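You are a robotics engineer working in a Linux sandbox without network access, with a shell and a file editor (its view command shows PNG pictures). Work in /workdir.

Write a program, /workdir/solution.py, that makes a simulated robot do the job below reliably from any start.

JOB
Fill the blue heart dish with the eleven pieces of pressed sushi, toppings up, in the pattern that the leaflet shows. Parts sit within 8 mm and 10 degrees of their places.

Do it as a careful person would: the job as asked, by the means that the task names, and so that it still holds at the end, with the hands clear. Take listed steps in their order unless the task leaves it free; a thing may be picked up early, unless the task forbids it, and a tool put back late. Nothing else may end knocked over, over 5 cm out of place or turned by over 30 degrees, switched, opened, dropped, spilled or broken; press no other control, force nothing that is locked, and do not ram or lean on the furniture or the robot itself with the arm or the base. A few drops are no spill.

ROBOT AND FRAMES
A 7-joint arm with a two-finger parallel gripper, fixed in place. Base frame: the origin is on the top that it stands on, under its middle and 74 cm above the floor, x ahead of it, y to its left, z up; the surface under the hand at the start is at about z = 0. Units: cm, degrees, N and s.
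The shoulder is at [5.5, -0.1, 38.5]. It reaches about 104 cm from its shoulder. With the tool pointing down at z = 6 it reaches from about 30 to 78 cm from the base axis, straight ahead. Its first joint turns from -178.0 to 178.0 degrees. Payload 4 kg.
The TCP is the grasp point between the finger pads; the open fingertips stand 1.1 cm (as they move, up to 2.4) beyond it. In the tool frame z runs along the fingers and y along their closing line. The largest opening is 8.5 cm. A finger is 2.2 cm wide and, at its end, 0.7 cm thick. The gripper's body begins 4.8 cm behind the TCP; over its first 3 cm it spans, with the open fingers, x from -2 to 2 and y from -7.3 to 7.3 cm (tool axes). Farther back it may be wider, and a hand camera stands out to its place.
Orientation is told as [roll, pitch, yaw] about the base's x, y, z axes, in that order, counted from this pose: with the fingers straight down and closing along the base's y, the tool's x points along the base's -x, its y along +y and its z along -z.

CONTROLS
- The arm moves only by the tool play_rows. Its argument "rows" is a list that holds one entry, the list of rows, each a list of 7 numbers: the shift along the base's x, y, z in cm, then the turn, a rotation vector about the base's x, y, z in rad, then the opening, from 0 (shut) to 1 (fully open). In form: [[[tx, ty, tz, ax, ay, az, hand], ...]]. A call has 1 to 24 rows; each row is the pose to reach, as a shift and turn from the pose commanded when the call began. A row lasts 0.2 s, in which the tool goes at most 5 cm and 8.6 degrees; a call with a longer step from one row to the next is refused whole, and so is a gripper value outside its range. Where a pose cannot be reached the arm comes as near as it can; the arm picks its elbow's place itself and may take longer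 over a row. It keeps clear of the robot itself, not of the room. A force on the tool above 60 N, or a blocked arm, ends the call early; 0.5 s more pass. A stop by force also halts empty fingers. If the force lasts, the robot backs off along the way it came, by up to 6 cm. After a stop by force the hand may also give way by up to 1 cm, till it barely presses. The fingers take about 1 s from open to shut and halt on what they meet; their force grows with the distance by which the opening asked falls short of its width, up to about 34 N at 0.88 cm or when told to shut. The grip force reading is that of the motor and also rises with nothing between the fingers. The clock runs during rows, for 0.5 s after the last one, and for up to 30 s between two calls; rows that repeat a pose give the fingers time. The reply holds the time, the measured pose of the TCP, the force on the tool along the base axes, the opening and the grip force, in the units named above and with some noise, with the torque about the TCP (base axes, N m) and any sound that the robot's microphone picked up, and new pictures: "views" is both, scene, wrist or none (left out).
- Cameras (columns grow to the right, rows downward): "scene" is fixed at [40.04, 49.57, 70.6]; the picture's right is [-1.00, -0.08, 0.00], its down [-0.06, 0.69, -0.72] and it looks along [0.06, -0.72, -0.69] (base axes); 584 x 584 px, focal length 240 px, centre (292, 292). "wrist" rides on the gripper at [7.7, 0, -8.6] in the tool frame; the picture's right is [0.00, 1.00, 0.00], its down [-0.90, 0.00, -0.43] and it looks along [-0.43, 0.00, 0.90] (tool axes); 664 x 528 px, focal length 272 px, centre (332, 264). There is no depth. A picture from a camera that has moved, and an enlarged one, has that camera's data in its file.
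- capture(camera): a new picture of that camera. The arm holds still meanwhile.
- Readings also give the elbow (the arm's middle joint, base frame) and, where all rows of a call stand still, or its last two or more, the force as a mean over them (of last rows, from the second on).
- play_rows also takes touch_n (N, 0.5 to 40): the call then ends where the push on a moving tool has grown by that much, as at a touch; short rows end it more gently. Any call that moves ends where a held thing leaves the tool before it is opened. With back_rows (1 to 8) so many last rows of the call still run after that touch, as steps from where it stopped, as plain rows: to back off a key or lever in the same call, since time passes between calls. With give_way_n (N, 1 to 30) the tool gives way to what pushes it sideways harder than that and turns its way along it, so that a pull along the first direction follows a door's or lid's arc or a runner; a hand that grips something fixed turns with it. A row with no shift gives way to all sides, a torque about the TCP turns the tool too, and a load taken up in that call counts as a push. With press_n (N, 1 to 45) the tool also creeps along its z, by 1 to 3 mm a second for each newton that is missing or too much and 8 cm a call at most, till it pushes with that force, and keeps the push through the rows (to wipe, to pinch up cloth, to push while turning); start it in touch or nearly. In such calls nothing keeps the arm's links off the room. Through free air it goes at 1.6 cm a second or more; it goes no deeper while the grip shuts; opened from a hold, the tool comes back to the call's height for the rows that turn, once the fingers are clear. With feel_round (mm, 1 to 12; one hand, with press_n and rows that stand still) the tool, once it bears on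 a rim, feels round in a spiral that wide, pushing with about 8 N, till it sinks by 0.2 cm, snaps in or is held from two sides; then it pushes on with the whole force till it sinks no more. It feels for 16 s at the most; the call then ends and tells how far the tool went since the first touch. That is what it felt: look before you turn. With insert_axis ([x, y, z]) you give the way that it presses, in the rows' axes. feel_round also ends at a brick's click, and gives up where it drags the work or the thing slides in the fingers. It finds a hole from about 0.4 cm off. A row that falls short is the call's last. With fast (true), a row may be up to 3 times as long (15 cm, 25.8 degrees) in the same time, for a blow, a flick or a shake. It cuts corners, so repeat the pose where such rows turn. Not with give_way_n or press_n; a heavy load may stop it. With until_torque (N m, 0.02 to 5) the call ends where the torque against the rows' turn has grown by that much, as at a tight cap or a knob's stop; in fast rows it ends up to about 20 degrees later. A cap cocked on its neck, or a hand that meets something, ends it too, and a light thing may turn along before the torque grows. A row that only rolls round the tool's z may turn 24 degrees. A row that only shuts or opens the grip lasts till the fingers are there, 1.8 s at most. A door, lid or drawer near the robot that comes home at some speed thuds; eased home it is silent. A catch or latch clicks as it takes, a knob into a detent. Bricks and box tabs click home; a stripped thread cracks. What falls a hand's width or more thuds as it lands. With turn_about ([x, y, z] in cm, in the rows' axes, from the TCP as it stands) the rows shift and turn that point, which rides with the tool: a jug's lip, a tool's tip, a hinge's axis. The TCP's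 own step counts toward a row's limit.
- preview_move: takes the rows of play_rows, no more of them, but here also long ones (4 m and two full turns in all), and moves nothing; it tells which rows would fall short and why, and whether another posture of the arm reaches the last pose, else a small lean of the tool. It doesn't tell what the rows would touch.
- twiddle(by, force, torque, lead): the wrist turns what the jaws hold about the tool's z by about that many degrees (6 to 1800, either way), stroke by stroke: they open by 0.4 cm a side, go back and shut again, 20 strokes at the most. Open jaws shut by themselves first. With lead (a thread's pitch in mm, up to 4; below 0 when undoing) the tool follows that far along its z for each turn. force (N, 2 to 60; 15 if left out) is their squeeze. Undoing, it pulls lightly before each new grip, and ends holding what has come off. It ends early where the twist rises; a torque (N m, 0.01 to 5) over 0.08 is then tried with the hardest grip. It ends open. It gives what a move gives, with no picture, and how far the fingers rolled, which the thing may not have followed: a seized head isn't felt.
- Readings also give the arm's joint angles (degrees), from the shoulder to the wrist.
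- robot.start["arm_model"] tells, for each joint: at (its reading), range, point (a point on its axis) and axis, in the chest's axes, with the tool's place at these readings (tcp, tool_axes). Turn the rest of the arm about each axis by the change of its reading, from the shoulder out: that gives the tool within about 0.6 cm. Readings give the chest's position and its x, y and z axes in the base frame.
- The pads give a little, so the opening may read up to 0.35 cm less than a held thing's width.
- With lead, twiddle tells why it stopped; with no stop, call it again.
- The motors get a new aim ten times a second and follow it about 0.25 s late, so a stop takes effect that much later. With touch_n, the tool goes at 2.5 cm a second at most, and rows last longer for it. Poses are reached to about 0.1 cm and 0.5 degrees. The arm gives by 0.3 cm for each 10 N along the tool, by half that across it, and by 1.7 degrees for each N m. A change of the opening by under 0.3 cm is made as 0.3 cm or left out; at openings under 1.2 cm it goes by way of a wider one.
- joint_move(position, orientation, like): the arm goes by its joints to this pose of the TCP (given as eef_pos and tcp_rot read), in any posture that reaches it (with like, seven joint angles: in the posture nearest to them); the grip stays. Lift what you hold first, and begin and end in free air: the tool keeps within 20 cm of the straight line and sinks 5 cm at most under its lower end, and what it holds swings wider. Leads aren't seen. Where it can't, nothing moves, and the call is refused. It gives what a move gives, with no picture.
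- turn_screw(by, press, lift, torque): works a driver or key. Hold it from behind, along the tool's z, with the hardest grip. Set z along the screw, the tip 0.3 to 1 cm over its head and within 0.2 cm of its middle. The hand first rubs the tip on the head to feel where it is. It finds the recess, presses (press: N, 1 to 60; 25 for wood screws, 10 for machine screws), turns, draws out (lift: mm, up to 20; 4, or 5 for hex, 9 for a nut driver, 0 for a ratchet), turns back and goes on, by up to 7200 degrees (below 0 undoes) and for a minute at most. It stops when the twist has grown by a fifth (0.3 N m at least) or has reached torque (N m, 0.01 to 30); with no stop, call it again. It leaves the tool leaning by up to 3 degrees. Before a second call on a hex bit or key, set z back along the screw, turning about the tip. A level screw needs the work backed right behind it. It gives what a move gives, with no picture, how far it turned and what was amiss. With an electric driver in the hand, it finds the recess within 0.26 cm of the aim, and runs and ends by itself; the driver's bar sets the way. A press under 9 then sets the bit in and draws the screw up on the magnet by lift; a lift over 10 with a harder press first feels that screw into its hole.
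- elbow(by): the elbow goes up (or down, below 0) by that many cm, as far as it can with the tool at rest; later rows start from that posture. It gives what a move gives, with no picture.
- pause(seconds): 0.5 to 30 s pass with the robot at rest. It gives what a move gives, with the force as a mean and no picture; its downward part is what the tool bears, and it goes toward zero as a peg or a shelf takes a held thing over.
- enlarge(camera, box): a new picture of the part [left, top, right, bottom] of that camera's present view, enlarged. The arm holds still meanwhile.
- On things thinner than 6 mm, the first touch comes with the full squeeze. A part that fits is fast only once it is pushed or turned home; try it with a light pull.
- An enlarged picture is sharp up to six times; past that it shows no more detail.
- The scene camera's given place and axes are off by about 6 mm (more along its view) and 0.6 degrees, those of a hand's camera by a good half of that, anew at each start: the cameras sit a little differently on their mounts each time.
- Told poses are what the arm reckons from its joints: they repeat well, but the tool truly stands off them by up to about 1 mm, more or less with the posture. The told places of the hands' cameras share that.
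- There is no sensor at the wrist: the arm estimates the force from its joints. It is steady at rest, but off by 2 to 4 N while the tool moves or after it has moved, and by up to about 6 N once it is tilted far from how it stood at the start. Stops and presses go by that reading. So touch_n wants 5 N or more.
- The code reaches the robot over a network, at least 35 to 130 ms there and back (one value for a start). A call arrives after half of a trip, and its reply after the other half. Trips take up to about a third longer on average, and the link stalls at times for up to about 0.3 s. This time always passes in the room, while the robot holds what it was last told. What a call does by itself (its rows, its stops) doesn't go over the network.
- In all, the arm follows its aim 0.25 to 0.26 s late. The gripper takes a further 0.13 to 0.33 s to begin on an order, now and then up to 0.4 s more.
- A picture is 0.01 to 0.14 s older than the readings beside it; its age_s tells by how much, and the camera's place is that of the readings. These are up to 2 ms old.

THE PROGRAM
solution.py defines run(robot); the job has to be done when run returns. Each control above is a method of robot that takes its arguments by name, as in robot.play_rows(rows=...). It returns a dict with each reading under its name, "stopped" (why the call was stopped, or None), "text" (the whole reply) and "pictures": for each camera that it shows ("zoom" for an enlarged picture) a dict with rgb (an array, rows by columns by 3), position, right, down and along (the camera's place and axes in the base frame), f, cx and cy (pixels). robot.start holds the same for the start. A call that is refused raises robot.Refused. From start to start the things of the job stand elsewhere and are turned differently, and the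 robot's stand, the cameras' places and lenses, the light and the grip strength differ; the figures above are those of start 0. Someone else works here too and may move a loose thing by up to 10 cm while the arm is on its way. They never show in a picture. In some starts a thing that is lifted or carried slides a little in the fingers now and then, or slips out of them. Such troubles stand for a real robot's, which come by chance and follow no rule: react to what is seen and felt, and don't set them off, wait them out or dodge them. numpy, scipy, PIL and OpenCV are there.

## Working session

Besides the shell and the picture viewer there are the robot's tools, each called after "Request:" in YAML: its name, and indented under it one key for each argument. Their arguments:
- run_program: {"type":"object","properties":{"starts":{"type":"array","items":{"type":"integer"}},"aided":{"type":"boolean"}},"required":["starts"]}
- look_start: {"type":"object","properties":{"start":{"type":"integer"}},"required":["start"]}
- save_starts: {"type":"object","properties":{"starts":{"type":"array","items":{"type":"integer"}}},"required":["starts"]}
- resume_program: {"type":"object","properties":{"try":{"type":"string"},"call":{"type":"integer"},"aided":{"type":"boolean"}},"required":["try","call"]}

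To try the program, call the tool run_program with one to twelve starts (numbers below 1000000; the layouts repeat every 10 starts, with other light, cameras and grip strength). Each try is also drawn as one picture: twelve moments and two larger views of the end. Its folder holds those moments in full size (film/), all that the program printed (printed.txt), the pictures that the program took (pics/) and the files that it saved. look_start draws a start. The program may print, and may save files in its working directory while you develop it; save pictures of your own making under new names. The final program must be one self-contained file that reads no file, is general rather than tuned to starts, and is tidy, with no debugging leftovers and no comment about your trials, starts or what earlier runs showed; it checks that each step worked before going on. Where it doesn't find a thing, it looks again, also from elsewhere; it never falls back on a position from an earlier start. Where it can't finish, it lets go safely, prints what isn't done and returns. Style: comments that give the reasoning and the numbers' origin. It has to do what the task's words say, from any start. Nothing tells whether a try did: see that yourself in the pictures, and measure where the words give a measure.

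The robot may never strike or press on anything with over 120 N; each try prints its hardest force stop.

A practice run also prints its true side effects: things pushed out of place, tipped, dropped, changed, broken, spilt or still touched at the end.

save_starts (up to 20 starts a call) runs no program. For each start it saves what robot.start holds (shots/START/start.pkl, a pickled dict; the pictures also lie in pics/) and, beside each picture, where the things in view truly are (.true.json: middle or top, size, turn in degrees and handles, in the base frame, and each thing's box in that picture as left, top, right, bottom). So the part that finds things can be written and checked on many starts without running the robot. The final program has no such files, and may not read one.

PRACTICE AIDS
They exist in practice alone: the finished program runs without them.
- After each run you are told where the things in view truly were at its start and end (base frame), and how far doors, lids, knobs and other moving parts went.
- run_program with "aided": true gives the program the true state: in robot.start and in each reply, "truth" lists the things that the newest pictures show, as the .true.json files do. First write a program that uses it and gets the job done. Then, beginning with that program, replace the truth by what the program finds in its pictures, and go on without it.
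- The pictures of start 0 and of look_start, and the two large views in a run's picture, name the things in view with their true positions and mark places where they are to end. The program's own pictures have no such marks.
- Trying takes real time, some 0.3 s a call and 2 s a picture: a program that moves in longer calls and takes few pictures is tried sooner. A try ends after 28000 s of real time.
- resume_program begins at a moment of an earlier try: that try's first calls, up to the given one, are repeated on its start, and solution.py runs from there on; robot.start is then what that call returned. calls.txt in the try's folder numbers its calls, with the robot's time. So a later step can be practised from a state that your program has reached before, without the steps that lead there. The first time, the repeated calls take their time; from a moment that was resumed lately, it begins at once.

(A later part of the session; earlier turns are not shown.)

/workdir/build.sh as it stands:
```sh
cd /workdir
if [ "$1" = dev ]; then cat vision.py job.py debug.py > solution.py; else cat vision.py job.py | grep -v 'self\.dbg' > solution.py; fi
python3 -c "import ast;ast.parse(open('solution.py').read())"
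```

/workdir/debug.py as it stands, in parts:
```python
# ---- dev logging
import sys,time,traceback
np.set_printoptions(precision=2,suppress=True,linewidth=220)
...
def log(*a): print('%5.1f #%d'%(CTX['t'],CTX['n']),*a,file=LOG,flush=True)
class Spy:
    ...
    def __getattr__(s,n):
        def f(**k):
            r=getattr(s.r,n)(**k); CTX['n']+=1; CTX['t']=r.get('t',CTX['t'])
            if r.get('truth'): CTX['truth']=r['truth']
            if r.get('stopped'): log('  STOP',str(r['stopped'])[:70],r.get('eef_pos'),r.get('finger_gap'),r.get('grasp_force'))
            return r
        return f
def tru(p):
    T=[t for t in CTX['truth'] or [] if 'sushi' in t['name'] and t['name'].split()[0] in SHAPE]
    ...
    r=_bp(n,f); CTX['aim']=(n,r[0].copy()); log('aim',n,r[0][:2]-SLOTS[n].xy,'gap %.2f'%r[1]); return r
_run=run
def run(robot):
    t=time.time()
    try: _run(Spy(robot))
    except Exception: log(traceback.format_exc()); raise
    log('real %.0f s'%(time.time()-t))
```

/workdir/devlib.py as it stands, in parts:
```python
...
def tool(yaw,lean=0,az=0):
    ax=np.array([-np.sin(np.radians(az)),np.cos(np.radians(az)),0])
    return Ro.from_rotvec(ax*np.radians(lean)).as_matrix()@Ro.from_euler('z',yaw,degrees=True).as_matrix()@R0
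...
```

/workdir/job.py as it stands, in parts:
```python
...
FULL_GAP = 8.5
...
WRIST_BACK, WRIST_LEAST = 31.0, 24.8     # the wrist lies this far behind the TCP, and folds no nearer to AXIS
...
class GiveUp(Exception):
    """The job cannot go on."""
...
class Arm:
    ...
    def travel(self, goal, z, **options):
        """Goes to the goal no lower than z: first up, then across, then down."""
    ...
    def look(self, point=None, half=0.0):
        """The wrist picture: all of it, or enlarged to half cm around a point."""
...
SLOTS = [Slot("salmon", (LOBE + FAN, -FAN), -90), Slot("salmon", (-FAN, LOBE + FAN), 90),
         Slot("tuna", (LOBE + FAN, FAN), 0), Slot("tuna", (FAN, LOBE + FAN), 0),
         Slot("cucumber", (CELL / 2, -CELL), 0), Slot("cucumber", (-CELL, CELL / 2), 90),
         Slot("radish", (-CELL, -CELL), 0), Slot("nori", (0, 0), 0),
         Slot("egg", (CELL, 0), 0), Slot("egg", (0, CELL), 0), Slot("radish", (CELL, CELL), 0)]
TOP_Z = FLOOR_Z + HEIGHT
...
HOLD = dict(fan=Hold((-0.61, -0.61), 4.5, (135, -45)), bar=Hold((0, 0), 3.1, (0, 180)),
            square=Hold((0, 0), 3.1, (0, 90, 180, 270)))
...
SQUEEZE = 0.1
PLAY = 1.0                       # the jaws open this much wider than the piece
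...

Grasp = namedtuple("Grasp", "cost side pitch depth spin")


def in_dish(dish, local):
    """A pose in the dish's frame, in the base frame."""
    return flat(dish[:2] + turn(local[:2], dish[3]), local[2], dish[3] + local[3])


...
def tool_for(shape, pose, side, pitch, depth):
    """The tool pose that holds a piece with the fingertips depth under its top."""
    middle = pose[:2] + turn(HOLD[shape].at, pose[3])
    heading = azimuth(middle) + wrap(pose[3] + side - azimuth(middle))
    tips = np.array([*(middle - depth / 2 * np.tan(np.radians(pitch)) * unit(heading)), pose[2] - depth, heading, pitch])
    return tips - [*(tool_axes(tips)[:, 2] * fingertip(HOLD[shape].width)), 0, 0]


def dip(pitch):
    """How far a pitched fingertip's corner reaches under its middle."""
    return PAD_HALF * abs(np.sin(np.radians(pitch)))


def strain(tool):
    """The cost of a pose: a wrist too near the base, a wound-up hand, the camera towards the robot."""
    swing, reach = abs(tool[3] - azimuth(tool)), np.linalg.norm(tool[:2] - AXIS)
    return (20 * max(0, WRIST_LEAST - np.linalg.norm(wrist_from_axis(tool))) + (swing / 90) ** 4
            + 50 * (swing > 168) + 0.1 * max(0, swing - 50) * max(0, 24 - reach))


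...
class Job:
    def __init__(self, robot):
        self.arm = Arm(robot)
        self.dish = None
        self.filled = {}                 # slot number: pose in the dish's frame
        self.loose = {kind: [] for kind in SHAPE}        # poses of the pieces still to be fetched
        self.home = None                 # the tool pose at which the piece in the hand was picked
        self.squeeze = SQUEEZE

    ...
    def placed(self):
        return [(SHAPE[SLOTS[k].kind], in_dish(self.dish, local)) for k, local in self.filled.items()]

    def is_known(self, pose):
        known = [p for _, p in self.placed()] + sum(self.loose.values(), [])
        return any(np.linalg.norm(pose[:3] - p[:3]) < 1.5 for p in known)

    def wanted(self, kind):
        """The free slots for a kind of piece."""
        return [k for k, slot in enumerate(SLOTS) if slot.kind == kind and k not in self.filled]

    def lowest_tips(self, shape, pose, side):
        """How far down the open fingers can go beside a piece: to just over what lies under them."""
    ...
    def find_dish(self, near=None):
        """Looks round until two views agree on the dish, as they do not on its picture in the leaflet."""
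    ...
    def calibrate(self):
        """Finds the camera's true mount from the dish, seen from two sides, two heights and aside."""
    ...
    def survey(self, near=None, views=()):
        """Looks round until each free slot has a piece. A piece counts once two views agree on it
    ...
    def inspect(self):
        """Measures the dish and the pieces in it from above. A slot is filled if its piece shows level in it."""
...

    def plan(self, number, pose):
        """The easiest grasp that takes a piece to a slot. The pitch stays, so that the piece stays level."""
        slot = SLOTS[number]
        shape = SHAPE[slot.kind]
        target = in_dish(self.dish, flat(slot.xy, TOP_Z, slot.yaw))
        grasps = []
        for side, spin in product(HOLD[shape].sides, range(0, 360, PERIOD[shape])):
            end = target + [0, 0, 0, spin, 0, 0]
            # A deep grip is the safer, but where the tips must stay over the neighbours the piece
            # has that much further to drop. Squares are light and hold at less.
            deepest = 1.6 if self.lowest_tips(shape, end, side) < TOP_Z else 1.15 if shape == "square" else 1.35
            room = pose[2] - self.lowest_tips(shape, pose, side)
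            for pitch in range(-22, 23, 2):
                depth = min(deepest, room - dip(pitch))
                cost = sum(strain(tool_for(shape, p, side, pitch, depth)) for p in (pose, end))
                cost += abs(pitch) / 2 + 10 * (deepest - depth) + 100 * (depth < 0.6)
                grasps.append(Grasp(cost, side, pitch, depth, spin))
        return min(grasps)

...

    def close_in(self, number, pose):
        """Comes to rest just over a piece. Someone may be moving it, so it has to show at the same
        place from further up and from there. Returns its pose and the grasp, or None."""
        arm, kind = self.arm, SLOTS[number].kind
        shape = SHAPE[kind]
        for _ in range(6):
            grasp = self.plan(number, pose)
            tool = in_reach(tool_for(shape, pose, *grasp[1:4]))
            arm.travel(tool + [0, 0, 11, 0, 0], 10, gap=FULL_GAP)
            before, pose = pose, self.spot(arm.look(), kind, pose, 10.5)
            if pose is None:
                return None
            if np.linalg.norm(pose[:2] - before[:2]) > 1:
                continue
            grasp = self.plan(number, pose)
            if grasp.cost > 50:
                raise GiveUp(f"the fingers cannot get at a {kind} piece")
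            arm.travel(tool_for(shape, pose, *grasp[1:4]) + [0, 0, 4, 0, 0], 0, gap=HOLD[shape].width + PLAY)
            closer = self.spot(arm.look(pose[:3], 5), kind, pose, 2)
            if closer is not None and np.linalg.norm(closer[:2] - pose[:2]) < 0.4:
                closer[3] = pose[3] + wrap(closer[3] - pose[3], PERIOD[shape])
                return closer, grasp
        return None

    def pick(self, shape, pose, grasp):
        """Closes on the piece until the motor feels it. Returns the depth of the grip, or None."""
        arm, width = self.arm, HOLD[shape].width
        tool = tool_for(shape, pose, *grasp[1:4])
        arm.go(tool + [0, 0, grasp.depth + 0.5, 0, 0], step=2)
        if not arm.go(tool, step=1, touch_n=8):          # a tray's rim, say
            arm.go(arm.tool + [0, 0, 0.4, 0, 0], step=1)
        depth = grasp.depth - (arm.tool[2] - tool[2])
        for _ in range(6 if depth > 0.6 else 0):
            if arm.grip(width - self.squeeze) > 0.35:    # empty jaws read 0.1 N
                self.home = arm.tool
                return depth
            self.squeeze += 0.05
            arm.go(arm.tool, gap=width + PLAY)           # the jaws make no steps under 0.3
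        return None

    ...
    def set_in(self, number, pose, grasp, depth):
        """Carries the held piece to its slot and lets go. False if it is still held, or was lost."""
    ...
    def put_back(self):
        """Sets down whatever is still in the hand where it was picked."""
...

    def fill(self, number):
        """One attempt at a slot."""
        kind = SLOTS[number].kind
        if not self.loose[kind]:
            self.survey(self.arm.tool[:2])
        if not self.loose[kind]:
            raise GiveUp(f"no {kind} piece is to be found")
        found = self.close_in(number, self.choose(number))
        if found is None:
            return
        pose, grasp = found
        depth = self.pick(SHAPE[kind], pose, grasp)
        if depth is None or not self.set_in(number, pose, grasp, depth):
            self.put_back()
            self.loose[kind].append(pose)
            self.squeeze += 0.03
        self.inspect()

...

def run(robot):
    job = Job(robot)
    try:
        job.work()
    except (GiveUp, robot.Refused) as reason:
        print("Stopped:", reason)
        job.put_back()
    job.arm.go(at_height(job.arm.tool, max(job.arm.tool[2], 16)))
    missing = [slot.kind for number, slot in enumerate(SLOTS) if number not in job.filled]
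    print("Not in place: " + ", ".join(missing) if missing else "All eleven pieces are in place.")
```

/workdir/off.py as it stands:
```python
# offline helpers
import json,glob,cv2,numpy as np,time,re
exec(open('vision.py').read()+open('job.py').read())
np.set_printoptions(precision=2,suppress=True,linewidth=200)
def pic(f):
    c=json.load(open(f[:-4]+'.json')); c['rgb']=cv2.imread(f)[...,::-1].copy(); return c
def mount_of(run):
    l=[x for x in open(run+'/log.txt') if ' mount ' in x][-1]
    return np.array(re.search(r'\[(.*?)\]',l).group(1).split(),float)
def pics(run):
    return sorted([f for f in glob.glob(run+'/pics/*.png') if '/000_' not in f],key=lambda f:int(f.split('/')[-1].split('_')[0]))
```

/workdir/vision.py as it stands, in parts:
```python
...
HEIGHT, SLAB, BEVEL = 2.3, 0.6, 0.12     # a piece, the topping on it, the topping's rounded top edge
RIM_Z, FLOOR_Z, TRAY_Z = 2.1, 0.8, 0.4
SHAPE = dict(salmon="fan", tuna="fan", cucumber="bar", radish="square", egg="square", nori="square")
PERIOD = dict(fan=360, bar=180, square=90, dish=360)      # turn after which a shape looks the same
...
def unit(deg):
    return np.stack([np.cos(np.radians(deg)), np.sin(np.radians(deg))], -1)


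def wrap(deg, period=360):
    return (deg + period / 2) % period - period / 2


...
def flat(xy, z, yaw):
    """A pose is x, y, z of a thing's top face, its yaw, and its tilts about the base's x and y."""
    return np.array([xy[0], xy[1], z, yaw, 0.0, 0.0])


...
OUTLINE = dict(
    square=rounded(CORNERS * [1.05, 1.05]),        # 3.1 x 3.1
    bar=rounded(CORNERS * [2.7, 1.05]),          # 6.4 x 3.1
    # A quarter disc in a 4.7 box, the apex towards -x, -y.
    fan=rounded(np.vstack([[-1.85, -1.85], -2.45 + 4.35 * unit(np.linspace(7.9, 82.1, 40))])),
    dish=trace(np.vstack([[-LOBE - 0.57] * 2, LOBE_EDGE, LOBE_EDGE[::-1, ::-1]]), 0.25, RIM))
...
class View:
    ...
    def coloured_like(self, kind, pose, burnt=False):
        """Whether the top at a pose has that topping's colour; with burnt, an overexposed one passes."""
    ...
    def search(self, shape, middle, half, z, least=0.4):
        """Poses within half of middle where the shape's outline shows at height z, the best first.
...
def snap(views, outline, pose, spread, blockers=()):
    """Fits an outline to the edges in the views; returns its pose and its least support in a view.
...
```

View /workdir/m.png

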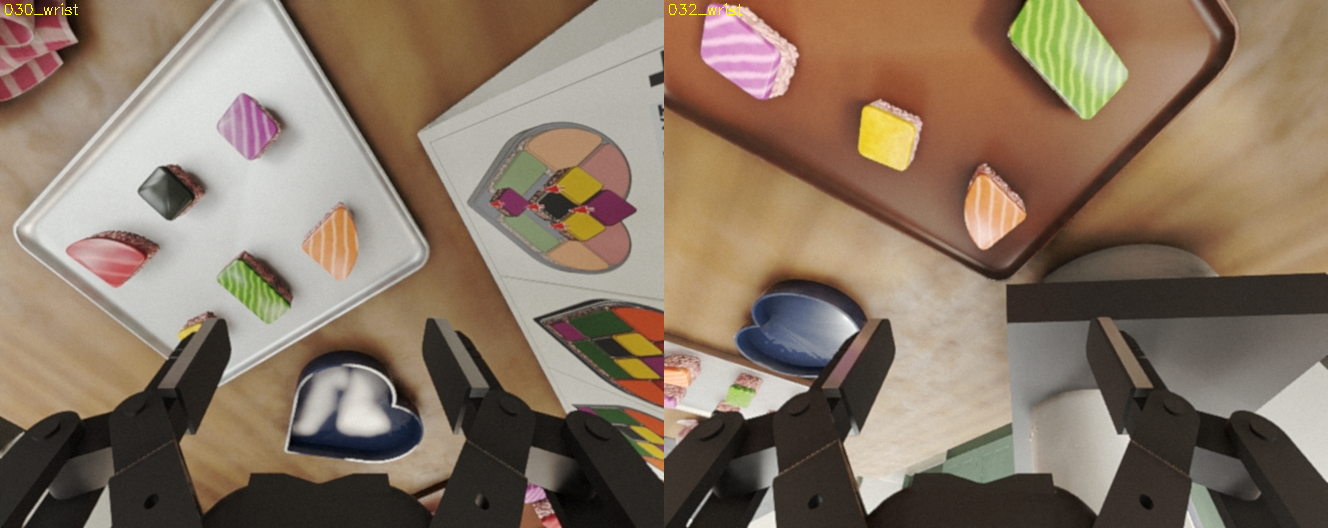

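```bash
cd /workdir && python3 - <<'E'
s=open('job.py').read()
a=s.index('    def plan(self'); b=s.index('    def close_in(self')
s=s[:a]+'''    def plan(self, shape, pose, target):
        """The easiest grasp that takes a piece to a target. The pitch stays, so that the piece stays level."""
        grasps = []
        for side, spin in product(HOLD[shape].sides, range(0, 360, PERIOD[shape])):
            end = target + [0, 0, 0, spin, 0, 0]
            # A deep grip is the safer, but where the tips must stay over the neighbours the piece
            # has that much further to drop. Squares are light and hold at less.
            deepest = 1.6 if self.lowest_tips(shape, end, side) < TOP_Z else 1.15 if shape == "square" else 1.35
            room = pose[2] - self.lowest_tips(shape, pose, side)
            for pitch in range(-22, 23, 2):
                depth = min(deepest, room - dip(pitch))
                cost = sum(strain(tool_for(shape, p, side, pitch, depth)) for p in (pose, end))
                cost += abs(pitch) / 2 + 10 * (deepest - depth) + 100 * (depth < 0.6)
                grasps.append(Grasp(cost, side, pitch, depth, spin))
        return min(grasps)

    def slot_pose(self, number):
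        return in_dish(self.dish, flat(SLOTS[number].xy, TOP_Z, SLOTS[number].yaw))

    def choose(self, numbers):
        """The first of these slots that a piece can be taken to directly, and that piece: the one
        that also leaves the other slot of its kind a good one."""
        options = []
        for number in numbers:
            kind = SLOTS[number].kind
            poses, later = self.loose[kind], [k for k in self.wanted(kind) if k != number]
            for index, pose in enumerate(poses):
                cost = self.plan(SHAPE[kind], pose, self.slot_pose(number)).cost
                rest = min((self.plan(SHAPE[kind], p, self.slot_pose(k)).cost for k in later for p in poses
                            if p is not pose), default=0)
                options.append((cost > TOO_HARD, number, cost + rest, index))
        _, number, _, index = min(options)
        return number, self.loose[SLOTS[number].kind].pop(index)

    def stopover(self, number, pose):
        """A free place on a tray, and a turn there, by which a piece can reach its slot in two moves."""
        shape = SHAPE[SLOTS[number].kind]
        stops = [flat(xy, TRAY_Z + HEIGHT, yaw) for xy in self.vacated for yaw in range(0, PERIOD[shape], 30)
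                 if not self.is_known(flat(xy, TRAY_Z + HEIGHT, 0), 6.5)]
        costs = [self.plan(shape, pose, stop).cost + self.plan(shape, stop, self.slot_pose(number)).cost for stop in stops]
        if min(costs, default=np.inf) > TOO_HARD:
            raise GiveUp(f"the fingers cannot get at a {SLOTS[number].kind} piece")
        return stops[int(np.argmin(costs))]

    def spot(self, view, kind, near, half):
        """The loose piece of that kind that shows nearest to a pose, or None."""
        shape = SHAPE[kind]
        starts = view.search(shape, near[:2], half, near[2], least=0.56)
        for start in sorted(starts, key=lambda p: np.linalg.norm(p[:2] - near[:2])):
            if view.coloured_like(kind, start, burnt=half < 3) and not self.is_known(start):
                pose, support = snap([view], OUTLINE[shape], start, [0.15, 0.15, 0.25, 3, 0, 0], self.placed())
                if support > 0.6:
                    return pose
        return None

'''+s[b:]
a=s.index('    def close_in(self'); b=s.index('    def pick(self')
s=s[:a]+'''    def close_in(self, number, pose):
        """Comes to rest just over a piece. Someone may be moving it, so it has to show at the same
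        place from further up and from there. Returns its pose, the grasp and any stopover, or None."""
        arm, kind = self.arm, SLOTS[number].kind
        shape = SHAPE[kind]
        for _ in range(6):
            grasp, stop = self.plan(shape, pose, self.slot_pose(number)), None
            if grasp.cost > TOO_HARD:
                stop = self.stopover(number, pose)
                grasp = self.plan(shape, pose, stop)
            arm.travel(tool_for(shape, pose, *grasp[1:4]) + [0, 0, 11, 0, 0], 10, gap=FULL_GAP)
            before, pose = pose, self.spot(arm.look(), kind, pose, 10.5)
            if pose is None:
                return None
            if np.linalg.norm(pose[:2] - before[:2]) > 0.7:
                continue
            pose[3] = before[3] + wrap(pose[3] - before[3], PERIOD[shape])
            arm.travel(tool_for(shape, pose, *grasp[1:4]) + [0, 0, 4, 0, 0], 0, gap=HOLD[shape].width + PLAY)
            closer = self.spot(arm.look(pose[:3], 5), kind, pose, 2)
            if closer is not None and np.linalg.norm(closer[:2] - pose[:2]) < 0.4:
                closer[3] = pose[3] + wrap(closer[3] - pose[3], PERIOD[shape])
                return closer, grasp, stop
        return None

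'''+s[b:]
a=s.index('    def fill(self'); b=s.index('def run(robot)')
s=s[:a]+'''    def fill(self, numbers):
        """One attempt at one of these slots."""
        if not all(self.loose[SLOTS[k].kind] for k in numbers):
            self.survey(self.arm.tool[:2])
        if not any(self.loose[SLOTS[k].kind] for k in numbers):
            raise GiveUp(f"no {SLOTS[numbers[0]].kind} piece is to be found")
        number, pose = self.choose(numbers)
        kind = SLOTS[number].kind
        found = self.close_in(number, pose)
        if found is None:
            return
        pose, grasp, stop = found
        depth = self.pick(SHAPE[kind], pose, grasp)
        if depth is not None and stop is not None:
            pose = stop + [0, 0, 0, grasp.spin, 0, 0]
            self.home = tool_for(SHAPE[kind], pose, grasp.side, grasp.pitch, depth)
        if depth is not None and stop is None and self.set_in(number, pose, grasp, depth):
            self.squeeze = SQUEEZE
            if pose[2] < TRAY_Z + HEIGHT + 0.2:
                self.vacated.append(pose[:2])
        else:
            self.put_back()
            self.loose[kind].append(pose)
            self.squeeze += 0.03
        self.inspect()

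    def work(self):
        views = self.find_dish()
        self.calibrate()
        self.inspect()
        self.survey(views=views)
        for _ in range(3 * len(SLOTS)):
            free = [k for k in range(len(SLOTS)) if k not in self.filled]
            if not free:
                return
            self.fill([k for k in free if SHAPE[SLOTS[k].kind] == SHAPE[SLOTS[free[0]].kind]])


'''+s[b:]
s=s.replace('''    def is_known(self, pose):
        known = [p for _, p in self.placed()] + sum(self.loose.values(), [])
        return any(np.linalg.norm(pose[:3] - p[:3]) < 1.5 for p in known)''','''    def is_known(self, pose, within=1.5):
        known = [p for _, p in self.placed()] + sum(self.loose.values(), [])
        return any(np.linalg.norm(pose[:3] - p[:3]) < within for p in known)''')
s=s.replace('''        self.home = None                 # the tool''','''        self.vacated = []                # places on the trays that pieces have left
        self.home = None                 # the tool''')
s=s.replace('''Grasp = namedtuple("Grasp", "cost side pitch depth spin")
''','''Grasp = namedtuple("Grasp", "cost side pitch depth spin")
TOO_HARD = 40                    # a grasp's cost from which on it is not tried
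''')
s=s.replace("+ 50 * (swing > 168)","+ 100 * (swing > 168)").replace("return (20 * max(0, WRIST_LEAST","return (100 * max(0, WRIST_LEAST")
open('job.py','w').write(s)
E
bash build.sh dev
```

```text
(no output)
```

Request:
run_program:
  starts: [1]
  aided: true

```text
start 1: the program ran to its end; ended at 294 s after 232 calls; force stops 0; side effects: none; picture: runs/019_start1/film.png
truly, at the start (base frame, cm): heart dish middle [34.6, 1.5, 1.1], turned -138.0 degrees; salmon sushi fan middle [57.3, 5.2, 1.6], turned -126.0 degrees; salmon sushi fan middle [13.6, -16.1, 1.6], turned -49.0 degrees; tuna sushi fan middle [19.0, -34.3, 1.6], turned -129.0 degrees; tuna sushi fan middle [53.8, 23.8, 1.6], turned -41.0 degrees; cucumber sushi bar middle [51.9, 11.9, 1.6], turned -132.0 degrees; cucumber sushi bar middle [8.1, -25.2, 1.6], turned -43.0 degrees; radish sushi square middle [64.6, 12.7, 1.6], turned -128.0 degrees; radish sushi square middle [25.6, -26.3, 1.6], turned -135.0 degrees; egg sushi square middle [46.0, 16.9, 1.6], turned -146.0 degrees; egg sushi square middle [19.2, -21.7, 1.6], turned -117.0 degrees; nori sushi square middle [59.4, 18.5, 1.6], turned -133.0 degrees; brown sushi tray middle [16.1, -25.0, 0.7], turned -129.0 degrees; sushi heart leaflet middle [57.8, -20.7, 13.3], turned -135.0 degrees
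truly, at the end (base frame, cm): heart dish middle [34.6, 1.5, 1.1], turned -138.0 degrees; salmon sushi fan middle [31.4, -5.4, 2.0], turned 177.0 degrees; salmon sushi fan middle [41.8, 4.1, 2.0], turned -3.0 degrees; tuna sushi fan middle [36.4, -5.7, 2.0], turned -93.0 degrees; tuna sushi fan middle [41.6, -0.8, 2.0], turned -92.0 degrees; cucumber sushi bar middle [36.1, 5.3, 2.0], turned 177.0 degrees; cucumber sushi bar middle [30.8, 0.3, 2.0], turned 88.0 degrees; radish sushi square middle [37.5, -1.4, 2.0], turned 179.0 degrees; radish sushi square middle [31.1, 5.4, 2.0], turned -92.0 degrees; egg sushi square middle [37.6, 2.0, 2.0], turned 176.0 degrees; egg sushi square middle [34.0, -1.3, 2.0], turned -91.0 degrees; nori sushi square middle [34.3, 2.0, 2.0], turned 179.0 degrees; steel sushi tray middle [55.3, 14.8, 0.7], turned -136.0 degrees; brown sushi tray middle [16.1, -25.0, 0.7], turned -129.0 degrees; sushi heart leaflet middle [57.8, -20.7, 13.3], turned -135.0 degrees
All eleven pieces are in place.
```

```bash
cd /workdir; cut -c1-230 runs/019_start1/log.txt
```

```text
 11.6 #8 find_dish [ 34.55   2.49   2.1  267.  ] 4 [0.83 0.95]
 24.7 #18 mount [ 0.31 -0.23  0.13 -0.32  0.27 -0.16] [ 34.34   2.06   2.1  267.39] 0.022 [0.88 0.95 0.92 0.92 0.95]
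 28.2 #20 inspect dish q0.95 [0.01 0.01 0.02] q (43) (40) (39) (37) (38) (34) (48) (5) (4) (3) (5)
 42.0 #22 survey {'salmon': [[13.6, -16.0, 2.7], [57.2, 5.4, 2.7]], 'tuna': [[19.2, -34.0, 2.7], [53.8, 23.7, 2.7]], 'cucumber': [[8.2, -25.0, 2.7], [52.0, 12.0, 2.7]], 'radish': [[25.6, -26.2, 2.7], [64.6, 12.8, 2.7]], 'egg': [[1
 48.3 #24 spot salmon d [ 0.26 -0.04  0.06] q0.74 err [0.13 0.13 0.06 0.57] tilt 0
 50.2 #26 spot salmon d [-0.13 -0.06 -0.06] q0.88 err [-0.    0.07 -0.    0.46] tilt 0
 50.2 #26 close_in 0 [ 57.3    5.27   2.7  234.46] [  0.03 135.     0.     1.6    0.  ]
 56.0 #31 grip 4.40 -> 4.43 0.77 N
 56.0 #31 aim 0 [ 0.12 -0.09] gap 0.25
 60.7 #34 in_hand  [-0.03  0.14  0.29 -0.    0.07] q0.74 err [0.06 0.19 0.04 0.41] tilt 0
 60.7 #34 dish_under_hand  [-0.02  0.01  0.09] q0.75
 63.5 #37 in_hand  [-0.01  0.02  0.03 -0.34  0.12] q0.87 err [ 0.07  0.1  -0.    0.16] tilt 0
 67.6 #41 inspect dish q0.91 [-0.04 -0.02 -0.03] q 73 (41) (56) (39) (46) (37) (49) (4) (20) (3) (3) NEW 0 [-0.01  0.06 -0.99] tool [0.04 0.05] err [ 0.1   0.06 -0.   -0.62] tilt 0
 72.6 #45 spot salmon d [ 0.04 -0.05  0.01] q0.86 err [ 0.08  0.05  0.15 -0.04] tilt 0
 72.6 #45 close_in 1 [ 13.68 -16.05   2.85 310.96] [  9.46 -45.    16.     1.47   0.  ]
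 78.7 #50 grip 4.40 -> 4.43 0.63 N
 78.7 #50 aim 1 [-0.09  0.12] gap 0.25
 83.2 #53 in_hand  [ 0.03  0.16  0.12  0.27 -0.78] q0.62 err [0.08 0.03 0.14 0.65] tilt 1
 83.2 #53 dish_under_hand  [-0. -0. -0.] q0.73
 86.1 #56 in_hand  [-0.01  0.02 -0.03 -0.24 -0.23] q0.78 err [0.15 0.06 0.04 0.13] tilt 1
 90.7 #60 inspect dish q0.89 [0.02 0.01 0.01] q 77 81 (53) (51) (47) (46) (48) (5) (20) (18) (3) NEW 1 [-0.01 -0.06 -0.08] tool [-0.05 -0.04] err [ 0.1   0.17 -0.    0.32] tilt 0
 96.4 #64 spot tuna d [-0.01  0.02  0.01] q0.92 err [0.09 0.09 0.03 0.08] tilt 0
 96.4 #64 close_in 2 [ 19.09 -34.21   2.73 231.08] [  0.66 135.     0.     1.35   0.  ]
102.3 #69 grip 4.40 -> 4.43 0.47 N
102.3 #69 aim 2 [0.12 0.09] gap 0.25
106.7 #72 in_hand  [-0.04 -0.04  0.12  0.04 -0.62] q0.85 err [ 0.02  0.08  0.02 -0.57] tilt 0
106.7 #72 dish_under_hand  [-0.05 -0.03 -0.08] q0.84
109.2 #75 in_hand  [-0.04  0.03 -0.    0.12 -0.25] q0.88 err [ 0.01  0.11 -0.05  0.43] tilt 1
113.6 #79 inspect dish q0.91 [ 0.   -0.   -0.04] q 79 85 91 (43) (48) (45) (49) (10) (26) (12) (32) NEW 2 [ 0.05 -0.04 -0.72] tool [-0.07 -0.  ] err [ 0.07  0.08 -0.   -0.37] tilt 0
119.4 #83 spot tuna d [-0.01 -0.08  0.05] q0.95 err [ 0.09 -0.07 -0.09  0.19] tilt 0
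119.4 #83 close_in 3 [ 53.89  23.73   2.61 319.19] [  0.34 135.     0.     1.35   0.  ]
125.2 #88 grip 4.40 -> 4.43 0.80 N
125.2 #88 aim 3 [0.08 0.12] gap 0.25
129.1 #91 in_hand  [ 0.04 -0.03  0.23  0.17  0.07] q0.84 err [-0.01 -0.01 -0.07 -0.48] tilt 1
129.1 #91 dish_under_hand  [-0.13 -0.01  0.01] q0.86
131.5 #94 in_hand  [ 0.05 -0.02 -0.03  0.17  0.24] q0.91 err [ 0.05  0.   -0.08 -0.47] tilt 1
135.4 #98 inspect dish q0.88 [-0.01  0.    0.03] q 79 89 93 90 (45) (44) (49) (11) (27) (20) (40) NEW 3 [-0.07  0.03  0.69] tool [0.07 0.03] err [ 0.16  0.06 -0.    0.07] tilt 0
140.4 #102 spot cucumber d [ 0.01 -0.04 -0.05] q0.89 err [ 0.15  0.06  0.14 -0.11] tilt 0
140.4 #102 close_in 4 [  8.25 -25.14   2.84 136.89] [  0.89 180.     0.     1.6    0.  ]
146.1 #107 grip 3.00 -> 3.10 0.77 N
146.1 #107 aim 4 [ 0.06 -0.12] gap 0.28
151.4 #110 in_hand  [ 0.02 -0.08  0.08 -0.66 -1.15] q0.85 err [ 0.01  0.02  0.13 -0.28] tilt 0
151.4 #110 dish_under_hand  [ 0.03 -0.05 -0.02] q0.82
154.2 #113 in_hand  [-0.01 -0.01  0.08  0.04 -1.57] q0.90 err [0.06 0.16 0.23 0.4 ] tilt 0
158.8 #117 inspect dish q0.88 [-0.01 -0.03  0.08] q 86 90 90 93 75 (46) (57) (28) (44) (23) (48) NEW 4 [0.28 0.09 0.67] tool [-0.29 -0.08] err [ 0.1  -0.11 -0.    0.13] tilt 0
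164.4 #121 spot cucumber d [-0.04 -0.02  0.07] q0.93 err [-0.01 -0.   -0.03  0.29] tilt 0
164.4 #121 close_in 5 [51.89 11.9   2.67 48.29] [0.02 0.   0.   1.6  0.  ]
170.1 #126 grip 3.00 -> 2.99 0.87 N
170.1 #126 aim 5 [-0.13  0.05] gap 0.27
173.5 #129 in_hand  [-0.06  0.04  0.32 -0.26 -0.47] q0.83 err [0.01 0.12 0.07 0.2 ] tilt 0
173.5 #129 dish_under_hand  [-0.04  0.01 -0.01] q0.79
176.3 #132 in_hand  [ 0.02  0.05 -0.11  0.11  0.13] q0.84 err [0.05 0.14 0.09 0.56] tilt 0
180.4 #136 inspect dish q0.89 [-0.02  0.02 -0.1 ] q 81 86 91 89 82 82 (49) (44) (46) (40) (43) NEW 5 [-0.04  0.04  0.04] tool [0.04 0.04] err [ 0.1   0.13 -0.    0.4 ] tilt 0 shift 4 [-0.22 -0.04]
186.6 #138 spot radish d [0.02 0.02 0.08] q0.74 err [ 0.04  0.11  0.08 -1.21] tilt 0
188.2 #140 spot radish d [ 0.07 -0.03  0.08] q0.86 err [ 0.11  0.08  0.16 -1.4 ] tilt 0
188.2 #140 close_in 6 [ 25.71 -26.22   2.86  43.6 ] [  0.   270.     0.     1.15 180.  ]
194.0 #145 grip 3.00 -> 3.10 1.40 N
194.0 #145 aim 6 [-0.07 -0.07] gap 0.33
198.0 #148 in_hand  [ 0.    0.05 -0.01  0.   -0.02] q0.81 err [-0.01  0.04 -0.01  0.37] tilt 0
198.0 #148 dish_under_hand  [ 0.   -0.02 -0.01] q0.79
200.5 #151 in_hand  [ 0.   -0.03 -0.06 -0.01 -0.01] q0.88 err [-0.01  0.14  0.06  0.34] tilt 0
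204.2 #155 inspect dish q0.90 [ 0.03  0.   -0.  ] q 81 85 92 89 85 83 90 (48) (43) (41) (43) NEW 6 [0.03 0.02 0.34] tool [ 0.02 -0.03] err [ 0.04  0.15 -0.   -0.3 ] tilt 0
210.6 #159 spot nori d [-0.02 -0.05  0.1 ] q0.91 err [-0.02  0.   -0.1   0.73] tilt 0
210.6 #159 close_in 7 [59.38 18.5   2.6  47.73] [ 0.01  0.    0.    1.15 90.  ]
216.3 #164 grip 3.00 -> 3.02 0.60 N
216.3 #164 aim 7 [-0.07 -0.04] gap 0.26
220.3 #167 in_hand  [ 0.    0.1   0.28  0.2  -0.06] q0.77 err [ 0.01  0.13 -0.02 -0.44] tilt 0
220.3 #167 dish_under_hand  [-0.03  0.03 -0.04] q0.77
222.7 #170 in_hand  [ 0.04 -0.03 -0.06  0.12  0.25] q0.84 err [ 0.01  0.13 -0.06  0.45] tilt 0
226.4 #174 inspect dish q0.89 [-0.02 -0.02 -0.01] q 81 88 92 87 87 90 92 85 (50) (45) (42) NEW 7 [0.01 0.11 1.16] tool [ 0.11 -0.01] err [ 0.09  0.1  -0.   -0.49] tilt 0
232.6 #178 spot egg d [ 0.05 -0.04  0.05] q0.88 err [0.08 0.1  0.16 1.05] tilt 0
232.6 #178 close_in 8 [ 19.28 -21.6    2.86  64.05] [  0.01 270.     0.     1.15 180.  ]
238.3 #183 grip 3.00 -> 3.10 1.17 N
238.3 #183 aim 8 [ 0.01 -0.02] gap 0.24
242.6 #186 in_hand  [-0.04  0.06  0.15 -0.08 -0.76] q0.84 err [0.2  0.1  0.25 0.27] tilt 0
242.6 #186 dish_under_hand  [-0.04  0.06 -0.02] q0.72
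245.2 #189 in_hand  [-0.01 -0.02 -0.09 -0.01 -0.39] q0.91 err [0.09 0.07 0.09 0.32] tilt 0
249.0 #193 inspect dish q0.88 [0.01 0.03 0.01] q 82 87 92 90 90 89 91 81 70 (44) (47) NEW 8 [-0.01 -0.06  1.08] tool [-0.06  0.01] err [ 0.09  0.09 -0.   -0.56] tilt 0
254.7 #197 spot egg d [-0.04 -0.03  0.04] q0.96 err [ 0.02  0.02 -0.01  1.16] tilt 0
254.7 #197 close_in 9 [46.02 16.92  2.69 35.16] [ 0.    0.    0.    1.15 90.  ]
260.7 #202 grip 3.00 -> 3.10 0.97 N
260.7 #202 aim 9 [-0.08  0.04] gap 0.20
263.9 #205 in_hand  [-0.04  0.04  0.35 -0.03 -0.02] q0.87 err [0.13 0.14 0.05 0.33] tilt 0
263.9 #205 dish_under_hand  [-0.04  0.   -0.12] q0.78
266.4 #208 in_hand  [ 0.02  0.06 -0.13  0.02 -0.1 ] q0.92 err [0.05 0.06 0.05 0.26] tilt 0
270.3 #212 inspect dish q0.89 [-0.01 -0.02  0.03] q 83 88 93 89 91 91 91 84 71 71 (44) NEW 9 [-0.07  0.01 -1.2 ] tool [0.01 0.07] err [ 0.06  0.04 -0.    0.19] tilt 0
275.8 #216 spot radish d [-0.04 -0.05  0.04] q0.90 err [ 0.04  0.03 -0.03  1.09] tilt 0
275.8 #216 close_in 10 [64.64 12.73  2.67 53.09] [ 0.02  0.    0.    1.15 90.  ]
281.6 #221 grip 3.00 -> 3.10 0.73 N
281.6 #221 aim 10 [0.02 0.03] gap 0.33
285.8 #224 in_hand  [-0.01  0.06  0.21 -0.53  0.28] q0.72 err [-0.01  0.05  0.01 -0.14] tilt 1
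285.8 #224 dish_under_hand  [-0.03  0.04  0.01] q0.70
288.4 #227 in_hand  [ 0.04  0.06 -0.04  0.5  -0.28] q0.86 err [ 0.    0.08 -0.01 -0.1 ] tilt 0
292.3 #231 inspect dish q0.90 [-0.02  0.03 -0.01] q 84 90 94 90 91 93 93 81 81 81 83 NEW 10 [-0.11  0.08  1.7 ] tool [0.08 0.11] err [ 0.06  0.12 -0.    0.07] tilt 0
294.0 #232 real 430 s
```

View /workdir/runs/019_start1/film.png

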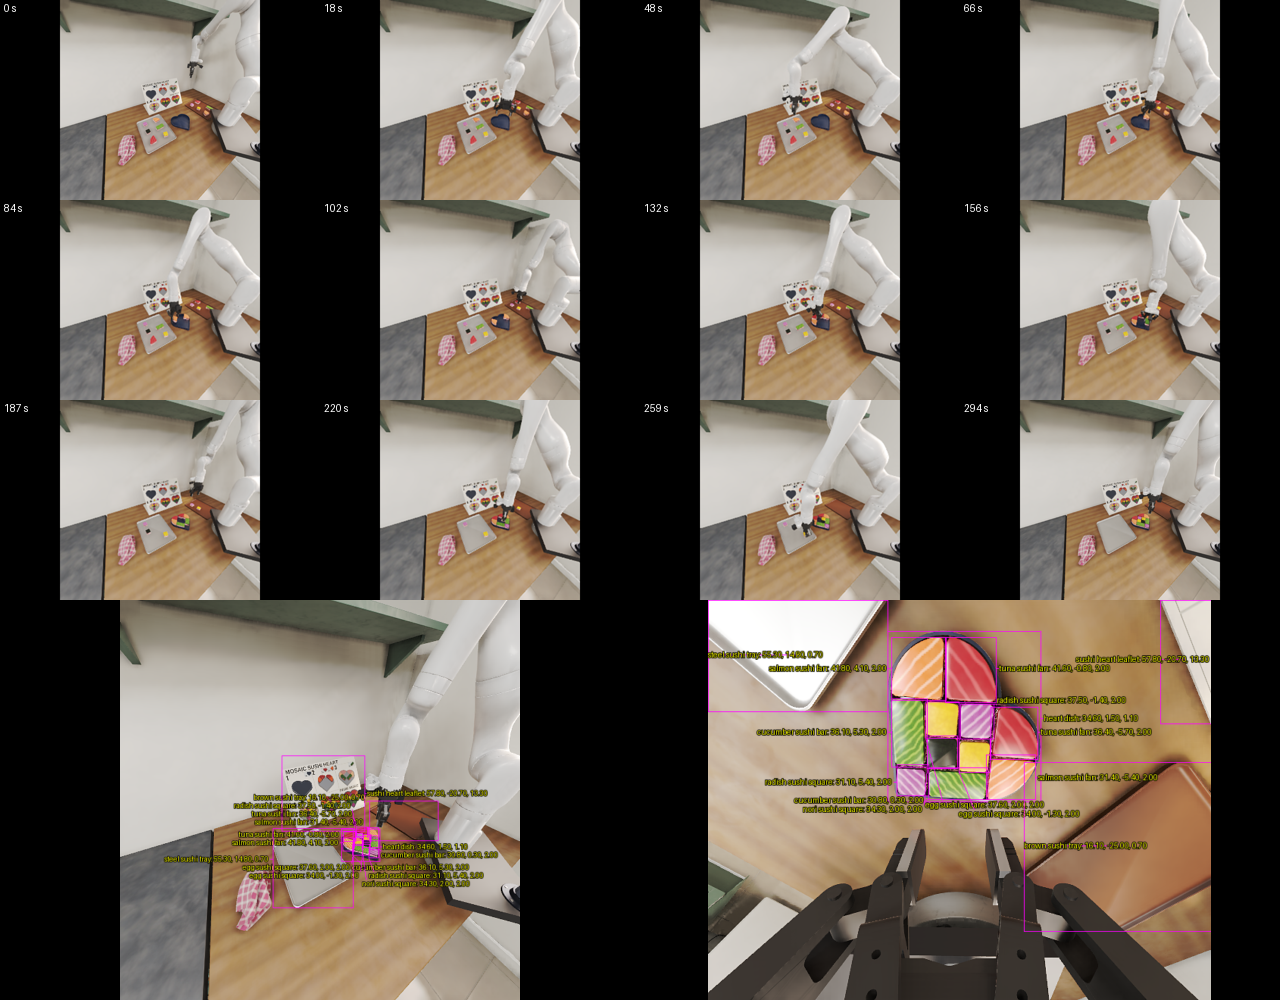

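```bash
cd /workdir && python3 - <<'E'
s=open('debug.py').read()
s=s.replace("""            if r.get('truth'): CTX['truth']=r['truth']
""","""            if r.get('truth'): CTX['truth']=r['truth']
            if r.get('pictures'):
                c=list(r['pictures'].values())[0]
                print(json.dumps(dict(n=CTX['n'],tag=sys._getframe(2).f_code.co_name,pos=list(map(float,c['position'])),eef=list(map(float,r.get('eef_pos',[]))),gap=float(CTX['job'].arm.gap),truth=r.get('truth')),default=lambda o:np.asarray(o).tolist()),file=TJ,flush=True)
""")
s=s.replace("import sys,time,traceback","import sys,time,traceback,json\nTJ=open('truth.jsonl','w')")
s=s.replace("_run=run\n","""_init=Job.__init__
def init(s,r): CTX['job']=s; _init(s,r)
Job.__init__=init
def verdict():
    T=CTX['truth']
    D=[t for t in T or [] if t['name']=='heart dish']
    if not D: return
    d=D[0]; o=np.array(d['centre'][:2])-(7.68-4.95*2**.5)*unit(d['yaw']+90); dish=flat(o,2.1,d['yaw']+45); out=[]; bad=0
    for k,sl in enumerate(SLOTS):
        p=in_dish(dish,flat(sl.xy,TOP_Z,sl.yaw)); C=[t for t in T if t['name'].startswith(sl.kind)]
        if not C: out.append('%d:none'%k); bad+=1; continue
        t=min(C,key=lambda t:np.linalg.norm(t['centre'][:2]-p[:2])); e=np.linalg.norm(t['centre'][:2]-p[:2]); a=wrap(t['yaw']-p[3],PERIOD[SHAPE[sl.kind]])
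        b=e>.7 or abs(a)>8 or t['tilt']>5 or abs(t['foot_top_z'][1]-3.1)>.25; bad+=b
        out.append('%s%.1f/%d'%('BAD%d(tilt%d z%.1f) '%(k,t['tilt'],t['foot_top_z'][1]) if b else '',10*e,a))
    log('VERDICT','FAIL' if bad else 'ok',' '.join(out))
_run=run
""")
s=s.replace("    log('real %.0f s'","    verdict(); log('real %.0f s'")
open('debug.py','w').write(s)
E
bash build.sh dev
```

```text
(no output)
```

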